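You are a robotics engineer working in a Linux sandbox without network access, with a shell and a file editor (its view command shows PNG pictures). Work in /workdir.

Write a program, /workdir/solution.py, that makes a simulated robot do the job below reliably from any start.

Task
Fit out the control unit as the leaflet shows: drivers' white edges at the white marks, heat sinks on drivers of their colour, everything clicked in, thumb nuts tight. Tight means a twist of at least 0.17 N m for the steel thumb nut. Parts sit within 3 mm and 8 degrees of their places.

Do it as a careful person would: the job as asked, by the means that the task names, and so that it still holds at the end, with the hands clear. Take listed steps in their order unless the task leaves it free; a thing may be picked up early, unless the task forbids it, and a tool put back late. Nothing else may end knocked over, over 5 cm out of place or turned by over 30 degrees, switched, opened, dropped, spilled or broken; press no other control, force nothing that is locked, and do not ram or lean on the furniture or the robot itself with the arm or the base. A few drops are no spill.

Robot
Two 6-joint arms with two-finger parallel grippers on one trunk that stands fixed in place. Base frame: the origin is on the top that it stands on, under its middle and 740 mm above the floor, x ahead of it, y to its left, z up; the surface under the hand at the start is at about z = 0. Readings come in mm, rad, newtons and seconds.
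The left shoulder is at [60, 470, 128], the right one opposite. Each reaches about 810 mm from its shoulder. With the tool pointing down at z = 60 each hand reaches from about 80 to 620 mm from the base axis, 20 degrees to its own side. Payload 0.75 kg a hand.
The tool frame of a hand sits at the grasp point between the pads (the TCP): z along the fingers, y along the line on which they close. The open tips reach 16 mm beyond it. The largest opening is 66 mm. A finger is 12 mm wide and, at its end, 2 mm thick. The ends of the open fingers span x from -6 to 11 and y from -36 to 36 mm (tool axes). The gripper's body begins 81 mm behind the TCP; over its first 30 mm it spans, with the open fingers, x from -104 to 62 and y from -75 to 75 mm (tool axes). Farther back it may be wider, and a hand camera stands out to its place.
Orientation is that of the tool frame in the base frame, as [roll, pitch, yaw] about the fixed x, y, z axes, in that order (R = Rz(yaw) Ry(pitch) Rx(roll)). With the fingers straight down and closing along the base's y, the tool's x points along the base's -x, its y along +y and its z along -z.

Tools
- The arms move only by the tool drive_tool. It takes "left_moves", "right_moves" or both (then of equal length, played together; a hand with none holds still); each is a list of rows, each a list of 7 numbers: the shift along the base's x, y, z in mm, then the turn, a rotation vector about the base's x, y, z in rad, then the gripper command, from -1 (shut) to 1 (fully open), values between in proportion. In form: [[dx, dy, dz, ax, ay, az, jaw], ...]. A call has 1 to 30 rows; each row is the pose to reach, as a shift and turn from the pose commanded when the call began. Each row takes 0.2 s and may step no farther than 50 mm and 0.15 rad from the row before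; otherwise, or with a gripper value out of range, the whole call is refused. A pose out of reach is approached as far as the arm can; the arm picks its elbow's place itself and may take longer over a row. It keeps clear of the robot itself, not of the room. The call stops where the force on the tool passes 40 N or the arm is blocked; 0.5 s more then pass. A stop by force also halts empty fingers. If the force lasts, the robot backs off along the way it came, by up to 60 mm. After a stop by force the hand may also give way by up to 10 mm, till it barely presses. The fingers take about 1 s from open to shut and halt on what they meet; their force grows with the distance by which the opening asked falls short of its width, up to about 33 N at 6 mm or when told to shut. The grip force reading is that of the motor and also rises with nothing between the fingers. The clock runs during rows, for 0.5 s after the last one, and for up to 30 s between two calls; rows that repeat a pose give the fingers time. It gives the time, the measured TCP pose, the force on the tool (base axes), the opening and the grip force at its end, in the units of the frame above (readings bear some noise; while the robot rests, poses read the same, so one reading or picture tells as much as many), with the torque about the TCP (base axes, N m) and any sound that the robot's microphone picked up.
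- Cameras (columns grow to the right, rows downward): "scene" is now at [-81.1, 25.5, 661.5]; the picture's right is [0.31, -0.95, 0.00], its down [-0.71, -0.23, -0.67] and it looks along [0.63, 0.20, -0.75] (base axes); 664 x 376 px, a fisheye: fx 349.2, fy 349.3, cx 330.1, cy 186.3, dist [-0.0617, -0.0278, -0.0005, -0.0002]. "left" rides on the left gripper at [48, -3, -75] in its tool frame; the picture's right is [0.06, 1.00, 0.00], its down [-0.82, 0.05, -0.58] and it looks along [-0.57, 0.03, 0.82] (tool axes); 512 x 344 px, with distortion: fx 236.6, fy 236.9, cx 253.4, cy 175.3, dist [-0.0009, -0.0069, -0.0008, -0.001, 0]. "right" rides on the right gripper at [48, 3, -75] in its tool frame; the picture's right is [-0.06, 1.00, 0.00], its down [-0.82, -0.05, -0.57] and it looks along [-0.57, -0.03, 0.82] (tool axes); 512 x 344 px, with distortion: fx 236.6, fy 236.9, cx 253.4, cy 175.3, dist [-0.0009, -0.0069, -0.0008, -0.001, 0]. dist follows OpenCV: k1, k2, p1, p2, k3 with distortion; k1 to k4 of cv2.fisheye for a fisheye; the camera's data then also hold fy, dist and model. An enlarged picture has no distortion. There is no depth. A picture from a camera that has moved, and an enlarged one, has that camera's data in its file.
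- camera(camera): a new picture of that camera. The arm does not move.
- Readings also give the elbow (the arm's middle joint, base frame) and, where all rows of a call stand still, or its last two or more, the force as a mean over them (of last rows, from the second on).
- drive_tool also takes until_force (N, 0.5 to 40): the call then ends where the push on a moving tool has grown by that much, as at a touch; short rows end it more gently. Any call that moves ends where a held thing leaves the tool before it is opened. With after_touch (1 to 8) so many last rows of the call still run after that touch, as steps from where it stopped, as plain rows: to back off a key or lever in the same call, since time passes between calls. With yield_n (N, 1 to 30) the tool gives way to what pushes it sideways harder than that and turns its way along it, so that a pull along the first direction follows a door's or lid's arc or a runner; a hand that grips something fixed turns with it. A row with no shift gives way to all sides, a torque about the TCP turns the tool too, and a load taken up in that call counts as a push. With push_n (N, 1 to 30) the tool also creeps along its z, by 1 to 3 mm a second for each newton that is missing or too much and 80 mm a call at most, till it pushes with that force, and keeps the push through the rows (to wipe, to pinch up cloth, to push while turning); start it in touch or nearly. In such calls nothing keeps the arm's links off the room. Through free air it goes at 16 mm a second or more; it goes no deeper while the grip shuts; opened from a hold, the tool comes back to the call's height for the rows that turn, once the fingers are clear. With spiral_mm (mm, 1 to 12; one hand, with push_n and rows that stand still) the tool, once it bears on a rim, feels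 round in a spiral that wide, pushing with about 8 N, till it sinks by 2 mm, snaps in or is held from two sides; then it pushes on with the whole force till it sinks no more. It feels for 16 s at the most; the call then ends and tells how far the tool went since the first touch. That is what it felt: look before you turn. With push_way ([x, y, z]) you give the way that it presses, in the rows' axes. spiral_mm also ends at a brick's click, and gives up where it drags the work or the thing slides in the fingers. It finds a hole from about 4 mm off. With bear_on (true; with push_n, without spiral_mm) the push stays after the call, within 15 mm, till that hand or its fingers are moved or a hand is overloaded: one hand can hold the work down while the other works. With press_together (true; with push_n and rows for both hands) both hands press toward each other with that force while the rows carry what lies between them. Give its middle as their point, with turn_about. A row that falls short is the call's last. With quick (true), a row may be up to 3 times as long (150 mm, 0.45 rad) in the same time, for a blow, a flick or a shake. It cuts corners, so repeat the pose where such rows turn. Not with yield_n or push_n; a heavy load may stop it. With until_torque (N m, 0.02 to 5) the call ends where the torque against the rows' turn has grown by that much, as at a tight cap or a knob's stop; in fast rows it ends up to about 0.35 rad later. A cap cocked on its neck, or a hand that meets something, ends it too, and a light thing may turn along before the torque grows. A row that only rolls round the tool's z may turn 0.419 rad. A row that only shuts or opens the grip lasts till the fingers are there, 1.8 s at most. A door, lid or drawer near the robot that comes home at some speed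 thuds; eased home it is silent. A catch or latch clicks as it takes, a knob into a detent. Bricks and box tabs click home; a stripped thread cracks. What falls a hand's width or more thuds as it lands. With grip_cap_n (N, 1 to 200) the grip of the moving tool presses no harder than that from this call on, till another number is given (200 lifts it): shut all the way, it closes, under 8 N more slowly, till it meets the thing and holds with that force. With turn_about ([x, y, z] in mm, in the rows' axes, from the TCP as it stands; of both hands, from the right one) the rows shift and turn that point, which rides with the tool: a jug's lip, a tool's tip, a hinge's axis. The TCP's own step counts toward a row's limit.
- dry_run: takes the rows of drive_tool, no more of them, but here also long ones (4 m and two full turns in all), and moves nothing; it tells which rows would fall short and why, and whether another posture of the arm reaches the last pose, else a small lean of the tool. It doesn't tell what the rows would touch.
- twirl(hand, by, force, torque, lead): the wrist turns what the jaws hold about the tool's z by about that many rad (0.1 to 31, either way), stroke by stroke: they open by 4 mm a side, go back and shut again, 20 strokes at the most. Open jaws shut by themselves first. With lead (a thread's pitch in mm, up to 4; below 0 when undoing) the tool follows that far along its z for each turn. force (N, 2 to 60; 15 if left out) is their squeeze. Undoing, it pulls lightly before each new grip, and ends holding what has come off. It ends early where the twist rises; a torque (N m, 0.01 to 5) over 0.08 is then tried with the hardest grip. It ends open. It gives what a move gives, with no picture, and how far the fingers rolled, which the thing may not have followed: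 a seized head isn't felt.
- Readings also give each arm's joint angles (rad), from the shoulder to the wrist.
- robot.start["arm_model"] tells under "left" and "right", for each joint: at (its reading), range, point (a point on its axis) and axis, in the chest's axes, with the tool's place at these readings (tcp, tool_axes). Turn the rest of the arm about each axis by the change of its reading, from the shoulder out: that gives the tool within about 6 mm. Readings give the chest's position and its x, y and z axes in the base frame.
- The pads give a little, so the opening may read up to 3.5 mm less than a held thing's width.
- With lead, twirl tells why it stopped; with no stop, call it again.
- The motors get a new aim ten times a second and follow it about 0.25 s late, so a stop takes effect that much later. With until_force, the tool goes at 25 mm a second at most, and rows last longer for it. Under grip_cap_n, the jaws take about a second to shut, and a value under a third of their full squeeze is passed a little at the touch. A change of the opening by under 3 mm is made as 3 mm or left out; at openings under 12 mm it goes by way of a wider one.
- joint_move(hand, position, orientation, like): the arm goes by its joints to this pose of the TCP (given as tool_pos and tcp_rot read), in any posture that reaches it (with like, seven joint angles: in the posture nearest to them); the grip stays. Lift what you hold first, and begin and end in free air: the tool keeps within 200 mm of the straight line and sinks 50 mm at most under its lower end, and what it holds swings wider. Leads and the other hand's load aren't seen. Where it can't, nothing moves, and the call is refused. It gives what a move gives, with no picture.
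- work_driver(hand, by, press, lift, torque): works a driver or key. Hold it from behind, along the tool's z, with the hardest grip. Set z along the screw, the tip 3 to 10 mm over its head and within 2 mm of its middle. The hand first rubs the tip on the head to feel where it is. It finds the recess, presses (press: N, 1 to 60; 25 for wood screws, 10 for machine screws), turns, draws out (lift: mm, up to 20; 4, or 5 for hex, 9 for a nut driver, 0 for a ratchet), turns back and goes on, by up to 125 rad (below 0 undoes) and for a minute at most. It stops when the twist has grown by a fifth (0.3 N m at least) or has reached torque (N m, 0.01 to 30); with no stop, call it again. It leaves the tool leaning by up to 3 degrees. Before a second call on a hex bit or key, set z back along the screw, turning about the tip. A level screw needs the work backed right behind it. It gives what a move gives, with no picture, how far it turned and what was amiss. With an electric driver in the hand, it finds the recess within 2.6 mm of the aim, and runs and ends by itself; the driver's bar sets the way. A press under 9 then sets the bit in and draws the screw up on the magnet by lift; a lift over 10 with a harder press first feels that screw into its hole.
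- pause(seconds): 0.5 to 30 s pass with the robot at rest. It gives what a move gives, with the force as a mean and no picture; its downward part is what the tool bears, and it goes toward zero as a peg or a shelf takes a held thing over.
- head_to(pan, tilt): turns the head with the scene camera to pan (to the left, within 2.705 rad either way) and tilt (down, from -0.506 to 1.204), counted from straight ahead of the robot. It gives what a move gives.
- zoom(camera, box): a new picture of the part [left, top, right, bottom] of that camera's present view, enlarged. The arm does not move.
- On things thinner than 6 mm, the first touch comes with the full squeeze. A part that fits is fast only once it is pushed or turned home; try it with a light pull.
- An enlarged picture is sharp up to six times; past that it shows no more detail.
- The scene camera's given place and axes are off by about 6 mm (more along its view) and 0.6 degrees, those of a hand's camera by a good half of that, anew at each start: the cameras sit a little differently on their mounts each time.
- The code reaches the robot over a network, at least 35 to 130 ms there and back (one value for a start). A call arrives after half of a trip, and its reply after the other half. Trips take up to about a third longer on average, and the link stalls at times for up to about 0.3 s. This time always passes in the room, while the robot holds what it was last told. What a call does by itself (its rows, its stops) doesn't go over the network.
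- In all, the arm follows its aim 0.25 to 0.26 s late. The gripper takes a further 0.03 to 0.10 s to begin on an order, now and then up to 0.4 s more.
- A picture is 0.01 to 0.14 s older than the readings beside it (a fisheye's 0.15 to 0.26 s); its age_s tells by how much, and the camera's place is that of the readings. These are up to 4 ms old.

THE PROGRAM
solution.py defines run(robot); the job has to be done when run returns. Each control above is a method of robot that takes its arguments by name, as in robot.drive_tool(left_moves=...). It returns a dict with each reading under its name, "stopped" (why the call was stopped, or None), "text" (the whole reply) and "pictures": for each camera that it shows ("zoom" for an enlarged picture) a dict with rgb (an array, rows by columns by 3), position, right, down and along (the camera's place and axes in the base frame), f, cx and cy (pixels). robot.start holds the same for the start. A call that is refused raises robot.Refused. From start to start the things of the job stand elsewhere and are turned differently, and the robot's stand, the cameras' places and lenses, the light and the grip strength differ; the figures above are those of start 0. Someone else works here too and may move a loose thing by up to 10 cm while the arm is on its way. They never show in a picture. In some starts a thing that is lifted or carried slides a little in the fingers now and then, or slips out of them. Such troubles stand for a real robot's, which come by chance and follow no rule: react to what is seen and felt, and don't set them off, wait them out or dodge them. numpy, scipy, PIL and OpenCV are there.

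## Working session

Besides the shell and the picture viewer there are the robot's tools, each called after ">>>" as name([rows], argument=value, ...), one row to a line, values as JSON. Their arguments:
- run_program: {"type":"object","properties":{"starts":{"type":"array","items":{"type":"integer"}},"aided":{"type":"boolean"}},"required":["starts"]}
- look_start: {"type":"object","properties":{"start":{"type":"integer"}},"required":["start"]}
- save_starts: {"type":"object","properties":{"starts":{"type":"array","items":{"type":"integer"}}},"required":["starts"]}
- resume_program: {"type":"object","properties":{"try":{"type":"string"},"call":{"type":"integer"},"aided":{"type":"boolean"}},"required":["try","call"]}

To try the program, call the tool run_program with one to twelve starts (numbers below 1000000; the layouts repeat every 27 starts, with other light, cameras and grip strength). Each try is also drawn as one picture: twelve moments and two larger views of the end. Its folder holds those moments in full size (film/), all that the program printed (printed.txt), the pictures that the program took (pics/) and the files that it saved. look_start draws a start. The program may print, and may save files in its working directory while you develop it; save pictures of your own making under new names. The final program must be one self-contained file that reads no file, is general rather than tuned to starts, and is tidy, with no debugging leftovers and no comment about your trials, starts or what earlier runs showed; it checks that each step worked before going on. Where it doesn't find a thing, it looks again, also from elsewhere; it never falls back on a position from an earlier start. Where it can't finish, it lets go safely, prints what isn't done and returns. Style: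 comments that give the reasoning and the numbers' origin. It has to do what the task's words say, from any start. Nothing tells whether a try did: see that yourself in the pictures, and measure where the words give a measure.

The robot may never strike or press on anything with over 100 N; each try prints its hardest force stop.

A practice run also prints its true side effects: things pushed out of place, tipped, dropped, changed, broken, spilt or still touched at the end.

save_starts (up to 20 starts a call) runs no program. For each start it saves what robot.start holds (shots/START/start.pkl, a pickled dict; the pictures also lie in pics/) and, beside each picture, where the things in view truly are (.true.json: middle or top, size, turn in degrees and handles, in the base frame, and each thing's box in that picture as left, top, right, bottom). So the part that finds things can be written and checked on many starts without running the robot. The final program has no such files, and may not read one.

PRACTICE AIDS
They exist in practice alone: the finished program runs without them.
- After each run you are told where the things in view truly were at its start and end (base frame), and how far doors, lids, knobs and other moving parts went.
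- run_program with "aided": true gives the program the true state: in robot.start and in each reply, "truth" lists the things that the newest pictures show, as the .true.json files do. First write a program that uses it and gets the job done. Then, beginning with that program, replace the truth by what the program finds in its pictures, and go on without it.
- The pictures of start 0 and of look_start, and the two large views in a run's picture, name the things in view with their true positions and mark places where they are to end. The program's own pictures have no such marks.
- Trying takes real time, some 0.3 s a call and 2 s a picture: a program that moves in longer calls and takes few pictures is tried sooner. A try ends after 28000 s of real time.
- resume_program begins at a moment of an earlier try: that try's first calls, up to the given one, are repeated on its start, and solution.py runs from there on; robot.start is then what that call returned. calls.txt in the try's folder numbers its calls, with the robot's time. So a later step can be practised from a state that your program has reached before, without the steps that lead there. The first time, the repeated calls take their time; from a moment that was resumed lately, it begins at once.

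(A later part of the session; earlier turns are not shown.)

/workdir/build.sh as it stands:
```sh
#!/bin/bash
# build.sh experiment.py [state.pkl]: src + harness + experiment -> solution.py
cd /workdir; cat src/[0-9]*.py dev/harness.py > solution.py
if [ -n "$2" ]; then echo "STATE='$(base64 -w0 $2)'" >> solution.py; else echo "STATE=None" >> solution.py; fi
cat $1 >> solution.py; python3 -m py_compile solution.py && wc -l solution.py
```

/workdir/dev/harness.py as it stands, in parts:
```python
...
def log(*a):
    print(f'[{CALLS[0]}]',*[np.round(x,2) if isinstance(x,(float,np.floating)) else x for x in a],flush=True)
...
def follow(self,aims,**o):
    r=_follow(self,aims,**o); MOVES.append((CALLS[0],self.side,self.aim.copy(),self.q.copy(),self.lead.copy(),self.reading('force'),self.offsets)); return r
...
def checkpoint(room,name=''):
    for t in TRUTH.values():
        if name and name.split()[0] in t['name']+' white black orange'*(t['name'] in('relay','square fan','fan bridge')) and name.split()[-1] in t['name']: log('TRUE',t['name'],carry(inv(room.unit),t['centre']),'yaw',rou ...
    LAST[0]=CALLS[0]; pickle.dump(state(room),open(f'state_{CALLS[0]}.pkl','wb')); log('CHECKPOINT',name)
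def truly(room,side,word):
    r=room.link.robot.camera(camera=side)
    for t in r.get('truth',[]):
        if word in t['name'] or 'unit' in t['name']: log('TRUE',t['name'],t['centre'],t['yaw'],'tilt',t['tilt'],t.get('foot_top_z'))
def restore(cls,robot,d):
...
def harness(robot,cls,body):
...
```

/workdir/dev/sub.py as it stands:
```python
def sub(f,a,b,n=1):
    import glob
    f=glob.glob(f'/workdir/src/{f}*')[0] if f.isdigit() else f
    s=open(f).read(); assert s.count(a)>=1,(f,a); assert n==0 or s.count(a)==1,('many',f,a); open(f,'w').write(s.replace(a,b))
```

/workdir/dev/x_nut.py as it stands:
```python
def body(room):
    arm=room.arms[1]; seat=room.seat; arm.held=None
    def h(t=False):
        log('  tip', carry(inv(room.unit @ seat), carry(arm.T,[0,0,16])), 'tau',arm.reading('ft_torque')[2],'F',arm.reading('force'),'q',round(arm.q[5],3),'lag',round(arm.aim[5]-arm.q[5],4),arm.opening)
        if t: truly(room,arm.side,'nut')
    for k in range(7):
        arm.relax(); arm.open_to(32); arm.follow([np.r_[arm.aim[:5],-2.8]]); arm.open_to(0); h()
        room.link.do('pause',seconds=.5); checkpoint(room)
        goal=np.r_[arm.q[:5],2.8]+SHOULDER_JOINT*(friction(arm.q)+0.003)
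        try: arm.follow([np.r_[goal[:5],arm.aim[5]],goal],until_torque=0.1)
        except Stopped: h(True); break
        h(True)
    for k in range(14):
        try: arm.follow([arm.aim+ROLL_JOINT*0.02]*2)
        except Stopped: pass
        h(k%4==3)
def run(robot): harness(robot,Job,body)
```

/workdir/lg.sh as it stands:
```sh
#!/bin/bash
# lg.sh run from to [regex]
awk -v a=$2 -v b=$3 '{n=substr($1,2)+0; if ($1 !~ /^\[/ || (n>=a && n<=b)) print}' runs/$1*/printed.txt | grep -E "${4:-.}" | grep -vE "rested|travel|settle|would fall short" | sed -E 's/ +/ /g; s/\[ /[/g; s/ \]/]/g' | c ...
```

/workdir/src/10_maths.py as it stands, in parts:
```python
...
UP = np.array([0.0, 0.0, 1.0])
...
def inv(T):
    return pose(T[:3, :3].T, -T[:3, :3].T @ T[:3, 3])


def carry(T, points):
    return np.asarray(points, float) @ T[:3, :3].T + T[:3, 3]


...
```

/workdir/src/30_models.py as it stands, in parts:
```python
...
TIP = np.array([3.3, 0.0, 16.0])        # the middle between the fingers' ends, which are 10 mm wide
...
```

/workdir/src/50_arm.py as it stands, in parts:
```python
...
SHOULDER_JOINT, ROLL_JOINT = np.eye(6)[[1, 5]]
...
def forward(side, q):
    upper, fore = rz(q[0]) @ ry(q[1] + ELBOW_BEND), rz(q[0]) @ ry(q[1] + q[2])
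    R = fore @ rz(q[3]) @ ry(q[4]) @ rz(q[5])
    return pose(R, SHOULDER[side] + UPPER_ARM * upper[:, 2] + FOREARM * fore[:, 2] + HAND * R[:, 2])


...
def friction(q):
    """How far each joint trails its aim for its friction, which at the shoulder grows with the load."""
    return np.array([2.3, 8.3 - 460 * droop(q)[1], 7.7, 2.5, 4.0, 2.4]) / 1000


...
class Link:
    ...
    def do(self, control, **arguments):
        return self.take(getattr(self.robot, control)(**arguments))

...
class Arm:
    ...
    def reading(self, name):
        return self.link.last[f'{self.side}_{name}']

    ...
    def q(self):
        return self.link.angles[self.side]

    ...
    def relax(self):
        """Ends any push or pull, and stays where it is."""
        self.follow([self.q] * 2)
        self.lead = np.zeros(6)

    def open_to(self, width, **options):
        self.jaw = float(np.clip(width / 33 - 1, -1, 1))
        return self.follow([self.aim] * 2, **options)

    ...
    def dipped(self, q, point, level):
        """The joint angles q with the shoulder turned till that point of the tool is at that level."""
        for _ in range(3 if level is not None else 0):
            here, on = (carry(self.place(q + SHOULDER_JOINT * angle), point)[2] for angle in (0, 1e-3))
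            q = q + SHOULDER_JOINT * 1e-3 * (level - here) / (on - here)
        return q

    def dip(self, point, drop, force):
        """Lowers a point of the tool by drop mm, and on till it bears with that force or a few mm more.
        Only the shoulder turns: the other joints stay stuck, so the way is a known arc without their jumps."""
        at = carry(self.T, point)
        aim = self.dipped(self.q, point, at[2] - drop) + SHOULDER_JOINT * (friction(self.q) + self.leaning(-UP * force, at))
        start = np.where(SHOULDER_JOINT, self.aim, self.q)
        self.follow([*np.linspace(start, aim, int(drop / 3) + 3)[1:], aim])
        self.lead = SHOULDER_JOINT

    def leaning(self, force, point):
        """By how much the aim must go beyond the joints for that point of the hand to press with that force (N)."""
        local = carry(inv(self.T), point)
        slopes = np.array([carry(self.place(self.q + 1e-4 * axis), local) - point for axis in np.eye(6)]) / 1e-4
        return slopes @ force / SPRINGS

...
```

>>> resume_program(try="036_start1", call=153, aided=true)

```text
start 1: the program ran to its end; ended at 295 s after 26 calls; force stops 0; side effects: cu nut0 is still touched; picture: runs/038_start1/film.png
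truly, at the start (base frame, mm): control unit middle [314.0, 46.0, 47.0], turned -174.0 degrees; fan bridge middle [384.0, 280.0, 7.0], turned -92.0 degrees; red motor driver middle [166.0, 261.0, 7.0], turned -22.0 degrees; green motor driver middle [180.0, 460.0, 7.0], turned 167.0 degrees; blue motor driver middle [147.0, 182.0, 7.0], turned -118.0 degrees; purple motor driver middle [97.0, 348.0, 7.0], turned 133.0 degrees; red heat sink middle [297.0, 353.0, 7.0], turned 80.0 degrees; green heat sink middle [240.0, 157.0, 7.0], turned -134.0 degrees; blue heat sink middle [221.0, 452.0, 7.0], turned 165.0 degrees; purple heat sink middle [308.0, 150.0, 7.0], turned -20.0 degrees; red blade fuse middle [366.0, -286.0, 3.0], turned 149.0 degrees; blue blade fuse middle [340.0, -93.0, 3.0], turned -143.0 degrees; yellow blade fuse middle [186.0, -63.0, 3.0], turned -167.0 degrees; relay middle [217.0, -302.0, 15.0], turned -95.0 degrees; green terminal block middle [127.0, -354.0, 6.0], turned -167.0 degrees; orange terminal block middle [152.0, -196.0, 6.0], turned 56.0 degrees
truly, at the end (base frame, mm): control unit middle [314.0, 46.0, 47.0], turned -174.0 degrees; fan bridge middle [316.0, 23.0, 83.0], turned 6.0 degrees; red motor driver middle [166.0, 261.0, 7.0], turned -22.0 degrees; green motor driver middle [180.0, 460.0, 7.0], turned 167.0 degrees; blue motor driver middle [147.0, 182.0, 7.0], turned -118.0 degrees; purple motor driver middle [97.0, 348.0, 7.0], turned 133.0 degrees; green heat sink middle [240.0, 157.0, 7.0], turned -134.0 degrees; blue heat sink middle [221.0, 452.0, 7.0], turned 165.0 degrees; purple heat sink middle [308.0, 150.0, 7.0], turned -20.0 degrees; yellow blade fuse middle [186.0, -63.0, 3.0], turned -167.0 degrees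; relay middle [217.0, -302.0, 15.0], turned -95.0 degrees; green terminal block middle [127.0, -354.0, 6.0], turned -167.0 degrees; orange terminal block middle [152.0, -196.0, 6.0], turned 56.0 degrees; steel thumb nut middle [221.0, 14.0, 97.0], turned 131.0 degrees; square fan middle [348.0, -383.0, 8.0], turned 45.0 degrees; fuse rack middle [225.0, -221.0, 7.0], turned -95.0 degrees
[159]   tip [-1.88 -0.05  8.92] tau 0.04 F [0.0, 0.5, 0.7] q -2.8 lag 0.0 22.8
[160] CHECKPOINT 
[161] STOPPED drive_tool stopped in row 13 (right hand): the torque grew by the amount asked; the commanded pose is now the measured one
[161]   tip [-1.23  0.99  8.87] tau -0.02 F [-1.5, -4.8, 0.5] q -1.64 lag 0.0 22.8
[162] TRUE control unit [314.0, 46.0, 47.0] -174.0 tilt 0 [0.0, 94.0]
[162] TRUE steel thumb nut [221.0, 14.0, 97.0] 146.0 tilt 0 [90.0, 103.0]
[163]   tip [-1.23  1.    8.77] tau 0.04 F [1.8, 2.9, 3.5] q -1.64 lag 0.02 22.8
[164]   tip [-1.23  1.    8.77] tau -0.01 F [0.7, 3.4, 2.5] q -1.61 lag 0.02 22.8
[165]   tip [-1.22  1.    8.77] tau 0.07 F [1.3, 2.0, 0.2] q -1.6 lag 0.02 22.8
[166]   tip [-1.22  1.01  8.77] tau 0.07 F [0.5, 0.5, 0.1] q -1.57 lag 0.01 22.8
[167] TRUE control unit [314.0, 46.0, 47.0] -174.0 tilt 0 [0.0, 94.0]
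[167] TRUE steel thumb nut [221.0, 14.0, 97.0] 142.0 tilt 0 [90.0, 103.0]
[168]   tip [-1.25  1.01  8.75] tau 0.05 F [1.6, 2.1, 0.1] q -1.56 lag 0.02 22.8
[169]   tip [-1.12  1.06  8.77] tau 0.09 F [-1.3, -1.6, 0.5] q -1.54 lag 0.02 22.8
[170]   tip [-1.11  1.06  8.77] tau 0.05 F [-0.7, -0.4, 1.8] q -1.52 lag 0.02 22.8
[171]   tip [-1.15  1.06  8.75] tau 0.07 F [0.9, 0.6, 1.1] q -1.5 lag 0.02 22.8
[172] TRUE control unit [314.0, 46.0, 47.0] -174.0 tilt 0 [0.0, 94.0]
[172] TRUE steel thumb nut [221.0, 14.0, 97.0] 137.0 tilt 0 [90.0, 103.0]
[173]   tip [-1.11  1.07  8.77] tau 0.04 F [-1.0, -3.1, 0.2] q -1.48 lag 0.02 22.8
[174]   tip [-1.06  0.98  8.77] tau 0.08 F [-1.2, -1.9, -0.7] q -1.46 lag 0.02 22.8
[175]   tip [-1.05  0.98  8.77] tau 0.06 F [-0.9, -2.2, -0.7] q -1.44 lag 0.02 22.8
[176]   tip [-1.05  0.99  8.77] tau 0.03 F [-0.4, 0.4, 0.6] q -1.42 lag 0.02 22.8
[177] TRUE control unit [314.0, 46.0, 47.0] -174.0 tilt 0 [0.0, 94.0]
[177] TRUE steel thumb nut [221.0, 14.0, 97.0] 133.0 tilt 0 [90.0, 103.0]
[178]   tip [-1.08  0.99  8.75] tau 0.05 F [0.2, 0.2, 0.5] q -1.4 lag 0.02 22.8
[179]   tip [-1.06  0.99  8.76] tau 0.03 F [0.6, 1.3, 0.1] q -1.38 lag 0.02 22.8
[179] END real 33.18 cpu 1.22 sim 295.0
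```

```bash
cd /workdir; W=130 ./lg.sh 038 150 215 '^\[' | grep -vE "438.0|CHECKP" | head -30
```

```text
[159] tip [-1.88 -0.05 8.92] tau 0.04 F [0.0, 0.5, 0.7] q -2.8 lag 0.0 22.8
[161] STOPPED drive_tool stopped in row 13 (right hand): the torque grew by the amount asked; the commanded pose is now the measur
[161] tip [-1.23 0.99 8.87] tau -0.02 F [-1.5, -4.8, 0.5] q -1.64 lag 0.0 22.8
[162] TRUE control unit [314.0, 46.0, 47.0] -174.0 tilt 0 [0.0, 94.0]
[162] TRUE steel thumb nut [221.0, 14.0, 97.0] 146.0 tilt 0 [90.0, 103.0]
[163] tip [-1.23 1. 8.77] tau 0.04 F [1.8, 2.9, 3.5] q -1.64 lag 0.02 22.8
[164] tip [-1.23 1. 8.77] tau -0.01 F [0.7, 3.4, 2.5] q -1.61 lag 0.02 22.8
[165] tip [-1.22 1. 8.77] tau 0.07 F [1.3, 2.0, 0.2] q -1.6 lag 0.02 22.8
[166] tip [-1.22 1.01 8.77] tau 0.07 F [0.5, 0.5, 0.1] q -1.57 lag 0.01 22.8
[167] TRUE control unit [314.0, 46.0, 47.0] -174.0 tilt 0 [0.0, 94.0]
[167] TRUE steel thumb nut [221.0, 14.0, 97.0] 142.0 tilt 0 [90.0, 103.0]
[168] tip [-1.25 1.01 8.75] tau 0.05 F [1.6, 2.1, 0.1] q -1.56 lag 0.02 22.8
[169] tip [-1.12 1.06 8.77] tau 0.09 F [-1.3, -1.6, 0.5] q -1.54 lag 0.02 22.8
[170] tip [-1.11 1.06 8.77] tau 0.05 F [-0.7, -0.4, 1.8] q -1.52 lag 0.02 22.8
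[171] tip [-1.15 1.06 8.75] tau 0.07 F [0.9, 0.6, 1.1] q -1.5 lag 0.02 22.8
[172] TRUE control unit [314.0, 46.0, 47.0] -174.0 tilt 0 [0.0, 94.0]
[172] TRUE steel thumb nut [221.0, 14.0, 97.0] 137.0 tilt 0 [90.0, 103.0]
[173] tip [-1.11 1.07 8.77] tau 0.04 F [-1.0, -3.1, 0.2] q -1.48 lag 0.02 22.8
[174] tip [-1.06 0.98 8.77] tau 0.08 F [-1.2, -1.9, -0.7] q -1.46 lag 0.02 22.8
[175] tip [-1.05 0.98 8.77] tau 0.06 F [-0.9, -2.2, -0.7] q -1.44 lag 0.02 22.8
[176] tip [-1.05 0.99 8.77] tau 0.03 F [-0.4, 0.4, 0.6] q -1.42 lag 0.02 22.8
[177] TRUE control unit [314.0, 46.0, 47.0] -174.0 tilt 0 [0.0, 94.0]
[177] TRUE steel thumb nut [221.0, 14.0, 97.0] 133.0 tilt 0 [90.0, 103.0]
[178] tip [-1.08 0.99 8.75] tau 0.05 F [0.2, 0.2, 0.5] q -1.4 lag 0.02 22.8
[179] tip [-1.06 0.99 8.76] tau 0.03 F [0.6, 1.3, 0.1] q -1.38 lag 0.02 22.8
[179] END real 33.18 cpu 1.22 sim 295.0
```

```bash
cd /workdir; sed -i 's/until_torque=0.1)/until_torque=0.2)/; s/for k in range(14):/for k in range(12):/; s/ROLL_JOINT\*0.02\]\*2)/ROLL_JOINT*0.025]*4)/; s/        h(True)$/        h(k>2)/; s/arm.open_to(0); h()/arm.open_to(0)/' dev/x_nut.py; sed -i "s/if word in t\['name'\] or 'unit' in t\['name'\]: log/if (word in t['name'] and t['centre'][2]>30) or 'unit' in t['name']: log/" dev/harness.py; ./build.sh dev/x_nut.py runs/036_start1/state_153.pkl
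```

```text
2144 solution.py
```

>>> resume_program(try="036_start1", call=153, aided=true)

```text
start 1: the program ran to its end; ended at 298 s after 24 calls; force stops 0; side effects: cu nut0 is still touched; picture: runs/039_start1/film.png
truly, at the start (base frame, mm): control unit middle [314.0, 46.0, 47.0], turned -174.0 degrees; fan bridge middle [384.0, 280.0, 7.0], turned -92.0 degrees; red motor driver middle [166.0, 261.0, 7.0], turned -22.0 degrees; green motor driver middle [180.0, 460.0, 7.0], turned 167.0 degrees; blue motor driver middle [147.0, 182.0, 7.0], turned -118.0 degrees; purple motor driver middle [97.0, 348.0, 7.0], turned 133.0 degrees; red heat sink middle [297.0, 353.0, 7.0], turned 80.0 degrees; green heat sink middle [240.0, 157.0, 7.0], turned -134.0 degrees; blue heat sink middle [221.0, 452.0, 7.0], turned 165.0 degrees; purple heat sink middle [308.0, 150.0, 7.0], turned -20.0 degrees; red blade fuse middle [366.0, -286.0, 3.0], turned 149.0 degrees; blue blade fuse middle [340.0, -93.0, 3.0], turned -143.0 degrees; yellow blade fuse middle [186.0, -63.0, 3.0], turned -167.0 degrees; relay middle [217.0, -302.0, 15.0], turned -95.0 degrees; green terminal block middle [127.0, -354.0, 6.0], turned -167.0 degrees; orange terminal block middle [152.0, -196.0, 6.0], turned 56.0 degrees
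truly, at the end (base frame, mm): control unit middle [314.0, 46.0, 47.0], turned -174.0 degrees; fan bridge middle [316.0, 23.0, 83.0], turned 6.0 degrees; red motor driver middle [166.0, 261.0, 7.0], turned -22.0 degrees; green motor driver middle [180.0, 460.0, 7.0], turned 167.0 degrees; blue motor driver middle [147.0, 182.0, 7.0], turned -118.0 degrees; purple motor driver middle [97.0, 348.0, 7.0], turned 133.0 degrees; green heat sink middle [240.0, 157.0, 7.0], turned -134.0 degrees; blue heat sink middle [221.0, 452.0, 7.0], turned 165.0 degrees; purple heat sink middle [308.0, 150.0, 7.0], turned -20.0 degrees; yellow blade fuse middle [186.0, -63.0, 3.0], turned -167.0 degrees; relay middle [217.0, -302.0, 15.0], turned -95.0 degrees; green terminal block middle [127.0, -354.0, 6.0], turned -167.0 degrees; orange terminal block middle [152.0, -196.0, 6.0], turned 56.0 degrees; steel thumb nut middle [221.0, 14.0, 97.0], turned 124.0 degrees; square fan middle [348.0, -383.0, 8.0], turned 45.0 degrees; fuse rack middle [225.0, -221.0, 7.0], turned -95.0 degrees
[160] CHECKPOINT 
[161] STOPPED drive_tool stopped in row 13 (right hand): the torque grew by the amount asked; the commanded pose is now the measured one
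[161]   tip [-1.21  1.02  8.77] tau -0.05 F [1.0, 2.7, 3.2] q -1.54 lag 0.0 22.8
[162] TRUE control unit [314.0, 46.0, 47.0] -174.0 tilt 0 [0.0, 94.0]
[162] TRUE steel thumb nut [221.0, 14.0, 97.0] 140.0 tilt 0 [90.0, 103.0]
[163]   tip [-1.21  1.02  8.77] tau 0.0 F [1.0, 2.6, 2.7] q -1.53 lag 0.01 22.8
[164]   tip [-1.24  1.02  8.75] tau 0.06 F [0.6, 2.1, 2.5] q -1.51 lag 0.02 22.8
[165]   tip [-1.13  1.07  8.76] tau 0.02 F [0.2, 0.8, -0.2] q -1.49 lag 0.02 22.8
[166]   tip [-1.12  1.07  8.76] tau 0.04 F [1.1, 0.2, 1.4] q -1.46 lag 0.01 22.8
[167] TRUE control unit [314.0, 46.0, 47.0] -174.0 tilt 0 [0.0, 94.0]
[167] TRUE steel thumb nut [221.0, 14.0, 97.0] 135.0 tilt 0 [90.0, 103.0]
[168]   tip [-1.07  0.98  8.76] tau 0.09 F [0.3, 1.3, -0.1] q -1.44 lag 0.02 22.8
[169]   tip [-1.07  0.99  8.76] tau 0.05 F [-1.2, -1.9, 0.7] q -1.42 lag 0.02 22.8
[170]   tip [-1.06  0.99  8.76] tau 0.05 F [-0.3, -0.4, 1.1] q -1.38 lag 0.01 22.8
[171]   tip [-1.02  1.    8.78] tau 0.06 F [2.5, 6.6, 4.6] q -1.36 lag 0.02 22.8
[172] TRUE control unit [314.0, 46.0, 47.0] -174.0 tilt 0 [0.0, 94.0]
[172] TRUE steel thumb nut [221.0, 14.0, 97.0] 130.0 tilt 0 [90.0, 103.0]
[173]   tip [-0.96  1.04  8.76] tau 0.07 F [-1.6, -2.0, -0.4] q -1.33 lag 0.01 22.8
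[174]   tip [-0.95  1.04  8.76] tau 0.02 F [-0.9, -2.4, 0.2] q -1.31 lag 0.02 22.8
[175]   tip [-0.95  1.05  8.76] tau 0.07 F [-1.4, -1.8, 1.4] q -1.29 lag 0.02 22.8
[176]   tip [-0.94  1.05  8.76] tau 0.04 F [0.0, -0.1, -0.2] q -1.26 lag 0.02 22.8
[177] TRUE control unit [314.0, 46.0, 47.0] -174.0 tilt 0 [0.0, 94.0]
[177] TRUE steel thumb nut [221.0, 14.0, 97.0] 124.0 tilt 0 [90.0, 103.0]
[177] END real 32.09 cpu 1.29 sim 298.1
```

```bash
cd /workdir; cat > dev/x_nut.py <<'E'
def body(room):
    arm=room.arms[1]; seat=room.seat; arm.held=None
    def h(t=False):
        log('  tip', carry(inv(room.unit @ seat), carry(arm.T,[0,0,16])), 'tau',arm.reading('ft_torque')[2],'F',arm.reading('force'),'q',round(arm.q[5],3),'lag',round(1000*(arm.aim[5]-arm.q[5])),arm.opening)
        if t: truly(room,arm.side,'nut')
    def go(a,**k):
        try: arm.follow([np.r_[arm.aim[:5],a]],**k); return True
        except Stopped: return False
    arm.open_to(32); go(0,until_torque=.1); h(); go(-2.8); arm.open_to(0)
    for k in range(7):
        ok=go(2.8,until_torque=.5); h(True)
        if not ok: break
        arm.relax(); arm.open_to(32); go(-2.8); arm.open_to(0)
    for k in range(6):
        try: arm.follow([arm.aim+ROLL_JOINT*0.04]*4)
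        except Stopped: pass
        h(k%3==2)
def run(robot): harness(robot,Job,body)
E
./build.sh dev/x_nut.py runs/039_start1/state_160.pkl
```

```text
2145 solution.py
```

>>> resume_program(try="039_start1", call=160, aided=true)

```text
start 1: the program ran to its end; ended at 483 s after 84 calls; force stops 0; side effects: none; picture: runs/040_start1/film.png
truly, at the start (base frame, mm): control unit middle [314.0, 46.0, 47.0], turned -174.0 degrees; fan bridge middle [384.0, 280.0, 7.0], turned -92.0 degrees; red motor driver middle [166.0, 261.0, 7.0], turned -22.0 degrees; green motor driver middle [180.0, 460.0, 7.0], turned 167.0 degrees; blue motor driver middle [147.0, 182.0, 7.0], turned -118.0 degrees; purple motor driver middle [97.0, 348.0, 7.0], turned 133.0 degrees; red heat sink middle [297.0, 353.0, 7.0], turned 80.0 degrees; green heat sink middle [240.0, 157.0, 7.0], turned -134.0 degrees; blue heat sink middle [221.0, 452.0, 7.0], turned 165.0 degrees; purple heat sink middle [308.0, 150.0, 7.0], turned -20.0 degrees; red blade fuse middle [366.0, -286.0, 3.0], turned 149.0 degrees; blue blade fuse middle [340.0, -93.0, 3.0], turned -143.0 degrees; yellow blade fuse middle [186.0, -63.0, 3.0], turned -167.0 degrees; relay middle [217.0, -302.0, 15.0], turned -95.0 degrees; green terminal block middle [127.0, -354.0, 6.0], turned -167.0 degrees; orange terminal block middle [152.0, -196.0, 6.0], turned 56.0 degrees
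truly, at the end (base frame, mm): control unit middle [301.0, 40.0, 47.0], turned -172.0 degrees; fan bridge middle [304.0, 18.0, 83.0], turned 8.0 degrees; red motor driver middle [166.0, 261.0, 7.0], turned -22.0 degrees; green motor driver middle [180.0, 460.0, 7.0], turned 167.0 degrees; blue motor driver middle [147.0, 182.0, 7.0], turned -118.0 degrees; purple motor driver middle [97.0, 348.0, 7.0], turned 133.0 degrees; blue heat sink middle [221.0, 452.0, 7.0], turned 165.0 degrees; blue blade fuse middle [340.0, -93.0, 3.0], turned -143.0 degrees; yellow blade fuse middle [186.0, -63.0, 3.0], turned -167.0 degrees; relay middle [217.0, -302.0, 15.0], turned -95.0 degrees; green terminal block middle [127.0, -354.0, 6.0], turned -167.0 degrees; orange terminal block middle [152.0, -196.0, 6.0], turned 56.0 degrees; steel thumb nut middle [209.0, 6.0, 93.0], turned 79.0 degrees; square fan middle [348.0, -383.0, 8.0], turned 45.0 degrees; fuse rack middle [225.0, -221.0, 7.0], turned -95.0 degrees; driver rack middle [219.0, 315.0, 6.0], turned -90.0 degrees
TRUE control unit [312.0, 45.0, 47.0] -174.0 tilt 0 [0.0, 94.0]
[180] TRUE steel thumb nut [221.0, 12.0, 95.0] -68.0 tilt 0 [89.0, 102.0]
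[180] TRUE control unit leaflet [597.0, 45.0, 133.0] -95.0 tilt 0 [0.0, 265.0]
[189]   tip [-1.21  2.33  9.7 ] tau 0.07 F [0.1, 2.1, 0.3] q 2.79 lag 8 22.8
[190] TRUE control unit [311.0, 45.0, 47.0] -174.0 tilt 0 [0.0, 94.0]
[190] TRUE steel thumb nut [219.0, 13.0, 94.0] -27.0 tilt 0 [88.0, 101.0]
[190] TRUE control unit leaflet [597.0, 45.0, 133.0] -95.0 tilt 0 [0.0, 265.0]
[199]   tip [-1.48  3.34  9.79] tau 0.06 F [-2.1, -6.6, -2.1] q 2.79 lag 7 22.4
[200] TRUE control unit [310.0, 45.0, 47.0] -174.0 tilt 0 [0.0, 94.0]
[200] TRUE steel thumb nut [218.0, 13.0, 94.0] 13.0 tilt 0 [87.0, 100.0]
[200] TRUE control unit leaflet [597.0, 45.0, 133.0] -95.0 tilt 0 [0.0, 265.0]
[209]   tip [-1.22  5.22 11.08] tau 0.05 F [1.5, 4.1, 0.6] q 2.8 lag 5 22.4
[210] TRUE control unit [309.0, 44.0, 47.0] -174.0 tilt 0 [0.0, 94.0]
[210] TRUE steel thumb nut [217.0, 12.0, 93.0] 57.0 tilt 0 [86.0, 99.0]
[210] TRUE control unit leaflet [597.0, 45.0, 133.0] -95.0 tilt 0 [0.0, 265.0]
[219]   tip [-0.26  1.83 13.03] tau -0.05 F [1.7, 0.8, 0.0] q 2.79 lag 6 0.0
[220] TRUE control unit [301.0, 40.0, 47.0] -173.0 tilt 0 [0.0, 94.0]
[220] TRUE steel thumb nut [210.0, 6.0, 93.0] 79.0 tilt 0 [86.0, 99.0]
[220] TRUE control unit leaflet [597.0, 45.0, 133.0] -95.0 tilt 0 [0.0, 265.0]
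[229]   tip [ 1.11  0.99 15.5 ] tau 0.01 F [0.6, 3.9, 0.5] q 2.8 lag 1 0.0
[230] TRUE control unit [301.0, 40.0, 47.0] -172.0 tilt 0 [0.0, 94.0]
[230] TRUE steel thumb nut [209.0, 6.0, 93.0] 79.0 tilt 0 [86.0, 99.0]
[230] TRUE control unit leaflet [597.0, 45.0, 133.0] -95.0 tilt 0 [0.0, 265.0]
[237]   tip [ 1.75  0.2  16.71] tau 0.04 F [1.2, 3.4, 0.2] q -2.76 lag 1 0.0
[238]   tip [ 0.91  0.21 16.87] tau 0.0 F [-1.0, -3.5, -1.9] q -2.72 lag 1 0.0
[239]   tip [ 1.8   0.59 16.61] tau 0.02 F [1.8, 6.0, 2.2] q -2.68 lag 0 0.0
[240] TRUE control unit [301.0, 40.0, 47.0] -172.0 tilt 0 [0.0, 94.0]
[240] TRUE steel thumb nut [209.0, 6.0, 93.0] 79.0 tilt 0 [86.0, 99.0]
[241]   tip [ 1.5   0.57 16.72] tau 0.02 F [-0.4, 0.1, -1.5] q -2.64 lag 3 0.0
[242]   tip [ 1.7   0.69 16.75] tau 0.03 F [1.5, 5.9, 1.7] q -2.6 lag 1 0.0
[243]   tip [ 0.93  0.26 17.09] tau 0.04 F [-0.9, -2.9, -2.0] q -2.56 lag -1 0.0
[244] TRUE control unit [301.0, 40.0, 47.0] -172.0 tilt 0 [0.0, 94.0]
[244] TRUE steel thumb nut [209.0, 6.0, 93.0] 79.0 tilt 0 [86.0, 99.0]
[244] END real 167.51 cpu 1.65 sim 483.2
```

```bash
cd /workdir; W=130 ./lg.sh 040 150 190 '^\[' | grep -vE "leaflet|CHECKP" | head -12; python3 - <<'E'
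exec(open('/workdir/dev/common.py').read())
D=pickle.load(open('runs/040_start1/dev.pkl','rb'))
np.set_printoptions(precision=1,suppress=True,linewidth=200)
for c,side,aim,q,lead,F,off in D['moves'][:26]:
    T=forward(side,q+off); print(c,'aim-q',(aim-q)*1e3,'q',(q[:5]-D['moves'][0][3][:5])*1e3,q[5].round(1),'p',carry(T,[0,0,16])-carry(forward(side,D['moves'][0][3]+off),[0,0,16]))
E
```

```text
[163] tip [0.28 -0.4 10.35] tau 0.02 F [-0.2, 0.1, -0.8] q -0.0 lag 3 32.6
[169] tip [-1. -0.03 9.74] tau 0.04 F [-1.9, -7.9, -1.2] q 2.79 lag 7 22.8
[170] TRUE control unit [313.0, 45.0, 47.0] -174.0 tilt 0 [0.0, 94.0]
[170] TRUE steel thumb nut [221.0, 13.0, 96.0] -107.0 tilt 0 [90.0, 103.0]
[179] tip [-1.11 0.79 10.06] tau 0.05 F [-3.3, -7.3, -1.9] q 2.79 lag 10 22.8
[180] TRUE control unit [312.0, 45.0, 47.0] -174.0 tilt 0 [0.0, 94.0]
[180] TRUE steel thumb nut [221.0, 12.0, 95.0] -68.0 tilt 0 [89.0, 102.0]
[189] tip [-1.21 2.33 9.7] tau 0.07 F [0.1, 2.1, 0.3] q 2.79 lag 8 22.8
[190] TRUE control unit [311.0, 45.0, 47.0] -174.0 tilt 0 [0.0, 94.0]
[190] TRUE steel thumb nut [219.0, 13.0, 94.0] -27.0 tilt 0 [88.0, 101.0]
161 aim-q [ 0.2  1.8  0.  -2.  -1.8  0.2] q [0. 0. 0. 0. 0.] -2.8 p [0. 0. 0.]
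163 aim-q [0.9 2.  3.8 1.1 1.2 3. ] q [-0.8 -0.2 -3.8 -3.  -3. ] -0.0 p [1.5 1.2 1.2]
165 aim-q [ 1.1  2.7  2.8  3.1  1.5 -9.9] q [-0.9 -1.  -2.8 -5.1 -3.3] -2.8 p [1.9 0.8 1.3]
166 aim-q [ 0.7  3.5  1.6  1.   3.9 -3.3] q [-0.5 -1.7 -1.6 -3.  -5.7] -2.8 p [1.4 1.3 1.4]
169 aim-q [-0.4  2.6  0.6 -0.   0.7  6.6] q [ 0.6 -0.9 -0.6 -2.  -2.5] 2.8 p [0.4 0.6 0.6]
171 aim-q [-0.1 -1.5  2.5 -0.  -5.  -1.1] q [ 0.7  0.7 -3.1 -2.   2.5] 2.8 p [0.1 0.2 0.6]
172 aim-q [-0.  -0.3  1.1  0.  -2.8 -1.1] q [ 0.6 -0.6 -1.6 -2.   0.3] 2.8 p [0.2 0.3 0.8]
175 aim-q [ 1.   2.4 -1.6  3.1 -0.7 -8.5] q [-0.4 -3.3  1.1 -5.  -1.8] -2.8 p [ 1.3 -0.2  1.4]
176 aim-q [ 1.2  2.3 -0.   3.1  0.8 -3.2] q [-0.6 -3.2 -0.5 -5.  -3.3] -2.8 p [1.6 0.4 1.8]
179 aim-q [-1.7  2.2 -2.8  0.1  2.6  9.8] q [ 2.2 -3.1  2.2 -2.1 -5.2] 2.8 p [-0.5  0.9  0.9]
181 aim-q [ 0.1 -1.4  2.  -0.1 -2.7 -2.8] q [ 2.1 -1.7  0.2 -2.  -2.5] 2.8 p [-0.5  0.7  0.8]
182 aim-q [ 0.2 -0.1  0.6 -0.  -0.5 -2.8] q [ 2.  -3.   1.7 -2.  -4.7] 2.8 p [-0.4  0.9  1. ]
185 aim-q [ 0.  -0.6  1.   2.9  2.5 -8.9] q [ 2.2 -2.6  1.3 -5.  -7.7] -2.8 p [0.4 1.4 0.9]
186 aim-q [ 1.6  1.5 -2.3  3.   3.8 -4.5] q [ 0.7 -4.6  4.6 -5.1 -9. ] -2.8 p [1.  0.7 1. ]
189 aim-q [-2.1  0.6 -2.2 -2.   2.6  7.8] q [ 4.4 -3.7  4.5 -0.  -7.8] 2.8 p [-1.9  1.4  0.6]
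191 aim-q [-0.  -1.7  2.9 -0.  -3.2 -4.8] q [ 4.4 -2.   1.6 -0.  -4.6] 2.8 p [-1.9  1.4  0.5]
192 aim-q [ 0.1  0.4 -0.7 -0.   0.3 -4.8] q [ 4.3 -4.1  5.2 -0.  -8.1] 2.8 p [-1.9  1.3  0.6]
195 aim-q [  1.5   0.5   1.4   3.    0.  -13.6] q [ 2.8 -4.2  3.  -3.  -7.9] -2.8 p [-0.4  1.3  1.3]
196 aim-q [ 1.3  1.2  0.7  5.  -2.  -6.8] q [ 3.1 -4.9  3.7 -5.  -5.8] -2.8 p [-0.3  0.7  1.4]
199 aim-q [-2.  -1.1  2.1 -0.  -3.   7. ] q [ 6.4 -2.6  2.3 -0.  -4.8] 2.8 p [-2.9  1.6  0.6]
201 aim-q [-0.5  1.7 -3.   2.  -0.6 -4.7] q [ 6.8 -4.3  5.4 -2.  -4.1] 2.8 p [-3.   0.7  0.6]
202 aim-q [-0.4  1.2 -1.6  2.  -1.6 -4.5] q [ 6.7 -3.8  3.9 -2.  -3.1] 2.8 p [-2.9  0.8  0.8]
205 aim-q [ 0.5  3.   2.   2.   0.1 -7.6] q [ 5.8 -5.6  0.4 -2.1 -4.8] -2.8 p [-2.1  1.9  2.8]
206 aim-q [ 3.1  3.3  0.7  3.   0.9 -6.1] q [ 3.2 -5.9  1.6 -3.  -5.7] -2.8 p [-0.6  1.3  2.6]
209 aim-q [-2.8  4.2 -3.  -2.   4.8  5.1] q [ 9.1 -6.8  5.4  2.  -9.6] 2.8 p [-4.5  2.6  1.9]
211 aim-q [ 0.   0.9 -1.4  0.   1.6 -2. ] q [  9.1  -7.7   6.8   2.  -11.2] 2.8 p [-4.5  2.6  1.9]
```

```bash
cd /workdir; python3 - <<'E'
exec(open('dev/sub.py').read())
sub('50',"""        at = carry(self.T, point)
        aim = self.dipped(self.q, point, at[2] - drop) + SHOULDER_JOINT * (friction(self.q) + self.leaning(-UP * force, at))
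        start = np.where(SHOULDER_JOINT, self.aim, self.q)
        self.follow([*np.linspace(start, aim, int(drop / 3) + 3)[1:], aim])
        self.lead = SHOULDER_JOINT
""","""        at, lead = carry(self.T, point), SHOULDER_JOINT * (-1 if drop < 0 and not force else 1)
        aim = self.dipped(self.q, point, at[2] - drop) + lead * (friction(self.q) + self.leaning(-UP * force, at))
        start = np.where(SHOULDER_JOINT, self.aim, self.q)
        self.follow([*np.linspace(start, aim, int(abs(drop) / 3) + 3)[1:], aim])
        self.lead = lead
""")
sub('dev/harness.py',"or 'unit' in t['name']: log","or t['name']=='control unit': log")
E
cat > dev/x_nut.py <<'E'
def body(room):
    arm=room.arms[1]; seat=room.seat; arm.held=None
    def tips(): return carry(inv(room.unit @ seat), carry(arm.T,[0,0,16]))
    def h(t=False):
        log('  tip', tips(), 'tau',arm.reading('ft_torque')[2],'Fz',arm.reading('force')[2],'q',round(arm.q[5],3),'lag',round(1000*(arm.aim[5]-arm.q[5])),arm.opening)
        if t: truly(room,arm.side,'nut')
    def go(a,**k):
        try: arm.follow([np.r_[arm.aim[:5],a]],**k); return True
        except Stopped: return False
    for k in range(8):
        arm.dip(TIP,0,4)
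        ok=go(2.8,until_torque=.15); h(k>3)
        if not ok: break
        arm.relax(); arm.open_to(32); go(-2.8)
        for _ in range(3):
            if not 3.5<tips()[2]<7.5: arm.dip(TIP,tips()[2]-5.5,0); log('level',tips())
        arm.open_to(0)
        if k>3: room.link.do('pause',seconds=.5); checkpoint(room)
    arm.dip(TIP,0,4)
    for k in range(9):
        try: arm.follow([arm.aim+ROLL_JOINT*0.03]*4)
        except Stopped: pass
        h(k%3==2)
def run(robot): harness(robot,Job,body)
E
./build.sh dev/x_nut.py runs/039_start1/state_160.pkl
```

```text
2151 solution.py
```

>>> resume_program(try="039_start1", call=160, aided=true)

```text
start 1: the program ran to its end; ended at 468 s after 83 calls; force stops 0; side effects: cu nut0 is still touched; picture: runs/041_start1/film.png
truly, at the start (base frame, mm): control unit middle [314.0, 46.0, 47.0], turned -174.0 degrees; fan bridge middle [384.0, 280.0, 7.0], turned -92.0 degrees; red motor driver middle [166.0, 261.0, 7.0], turned -22.0 degrees; green motor driver middle [180.0, 460.0, 7.0], turned 167.0 degrees; blue motor driver middle [147.0, 182.0, 7.0], turned -118.0 degrees; purple motor driver middle [97.0, 348.0, 7.0], turned 133.0 degrees; red heat sink middle [297.0, 353.0, 7.0], turned 80.0 degrees; green heat sink middle [240.0, 157.0, 7.0], turned -134.0 degrees; blue heat sink middle [221.0, 452.0, 7.0], turned 165.0 degrees; purple heat sink middle [308.0, 150.0, 7.0], turned -20.0 degrees; red blade fuse middle [366.0, -286.0, 3.0], turned 149.0 degrees; blue blade fuse middle [340.0, -93.0, 3.0], turned -143.0 degrees; yellow blade fuse middle [186.0, -63.0, 3.0], turned -167.0 degrees; relay middle [217.0, -302.0, 15.0], turned -95.0 degrees; green terminal block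 middle [127.0, -354.0, 6.0], turned -167.0 degrees; orange terminal block middle [152.0, -196.0, 6.0], turned 56.0 degrees
truly, at the end (base frame, mm): control unit middle [311.0, 51.0, 47.0], turned -177.0 degrees; fan bridge middle [312.0, 28.0, 83.0], turned 3.0 degrees; red motor driver middle [166.0, 261.0, 7.0], turned -22.0 degrees; green motor driver middle [180.0, 460.0, 7.0], turned 167.0 degrees; blue motor driver middle [147.0, 182.0, 7.0], turned -118.0 degrees; purple motor driver middle [97.0, 348.0, 7.0], turned 133.0 degrees; blue heat sink middle [221.0, 452.0, 7.0], turned 165.0 degrees; purple heat sink middle [308.0, 150.0, 7.0], turned -20.0 degrees; yellow blade fuse middle [186.0, -63.0, 3.0], turned -167.0 degrees; relay middle [217.0, -302.0, 15.0], turned -95.0 degrees; green terminal block middle [127.0, -354.0, 6.0], turned -167.0 degrees; orange terminal block middle [152.0, -196.0, 6.0], turned 56.0 degrees; steel thumb nut middle [217.0, 24.0, 91.0], turned -2.0 degrees; square fan middle [348.0, -383.0, 8.0], turned 45.0 degrees; fuse rack middle [225.0, -221.0, 7.0], turned -95.0 degrees; driver rack middle [219.0, 315.0, 6.0], turned -90.0 degrees
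[164]   tip [-1.7  -0.69  7.57] tau 0.0 Fz 3.4 q 2.79 lag 11 22.8
[170] level [-1.28 -1.32  5.25]
[175]   tip [-1.54 -0.24  2.35] tau 0.03 Fz 1.3 q 2.8 lag 5 22.8
[181] level [-0.62 -0.25  4.32]
[186]   tip [-0.48  0.32  2.82] tau 0.03 Fz 4.5 q 2.8 lag 5 22.8
[196]   tip [0.37 1.33 1.75] tau 0.02 Fz 5.3 q 2.8 lag 3 22.8
[202] level [1.91 1.17 7.4 ]
[207]   tip [3.62 4.09 5.78] tau 0.04 Fz 2.3 q 2.8 lag 5 22.8
[208] TRUE control unit [312.0, 48.0, 47.0] -175.0 tilt 0 [0.0, 94.0]
[208] TRUE steel thumb nut [220.0, 18.0, 93.0] 56.0 tilt 0 [86.0, 99.0]
[215] CHECKPOINT 
[219]   tip [6.18 6.53 4.8 ] tau 0.04 Fz 3.2 q 2.79 lag 7 22.8
[220] TRUE control unit [311.0, 49.0, 47.0] -176.0 tilt 0 [0.0, 94.0]
[220] TRUE steel thumb nut [218.0, 21.0, 92.0] 98.0 tilt 0 [85.0, 98.0]
[227] CHECKPOINT 
[229] STOPPED drive_tool stopped in row 15 (right hand): the torque grew by the amount asked; the commanded pose is now the measured one
[229]   tip [4.86 5.09 5.31] tau -0.14 Fz 0.4 q -1.15 lag 0 22.4
[230] TRUE control unit [311.0, 51.0, 47.0] -177.0 tilt 0 [0.0, 94.0]
[230] TRUE steel thumb nut [217.0, 24.0, 91.0] 5.0 tilt 0 [85.0, 98.0]
[232]   tip [4.97 4.9  5.43] tau 0.23 Fz 10.2 q -1.15 lag 28 22.4
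[233]   tip [4.85 4.86 5.41] tau 0.21 Fz 8.0 q -1.12 lag 30 22.4
[234]   tip [4.73 4.92 5.41] tau 0.28 Fz 9.6 q -1.09 lag 27 22.4
[235] TRUE control unit [311.0, 51.0, 47.0] -177.0 tilt 0 [0.0, 94.0]
[235] TRUE steel thumb nut [217.0, 24.0, 91.0] 1.0 tilt 0 [85.0, 98.0]
[236]   tip [4.65 4.88 5.41] tau 0.25 Fz 9.2 q -1.06 lag 29 22.6
[237]   tip [4.49 4.62 5.38] tau 0.26 Fz 6.6 q -1.03 lag 30 22.6
[238]   tip [4.35 4.44 5.27] tau 0.26 Fz 5.7 q -1.0 lag 32 22.6
[239] TRUE control unit [311.0, 51.0, 47.0] -177.0 tilt 0 [0.0, 94.0]
[239] TRUE steel thumb nut [217.0, 24.0, 91.0] -1.0 tilt 0 [85.0, 98.0]
[240]   tip [3.71 4.62 5.05] tau 0.2 Fz 14.3 q -0.97 lag 24 22.3
[241]   tip [3.5  4.54 4.94] tau 0.19 Fz 15.3 q -0.94 lag 29 22.3
[242]   tip [3.29 4.36 4.85] tau 0.24 Fz 10.5 q -0.91 lag 31 22.3
[243] TRUE control unit [311.0, 51.0, 47.0] -177.0 tilt 0 [0.0, 94.0]
[243] TRUE steel thumb nut [217.0, 24.0, 91.0] -2.0 tilt 0 [85.0, 98.0]
[243] END real 182.56 cpu 1.73 sim 467.8
```

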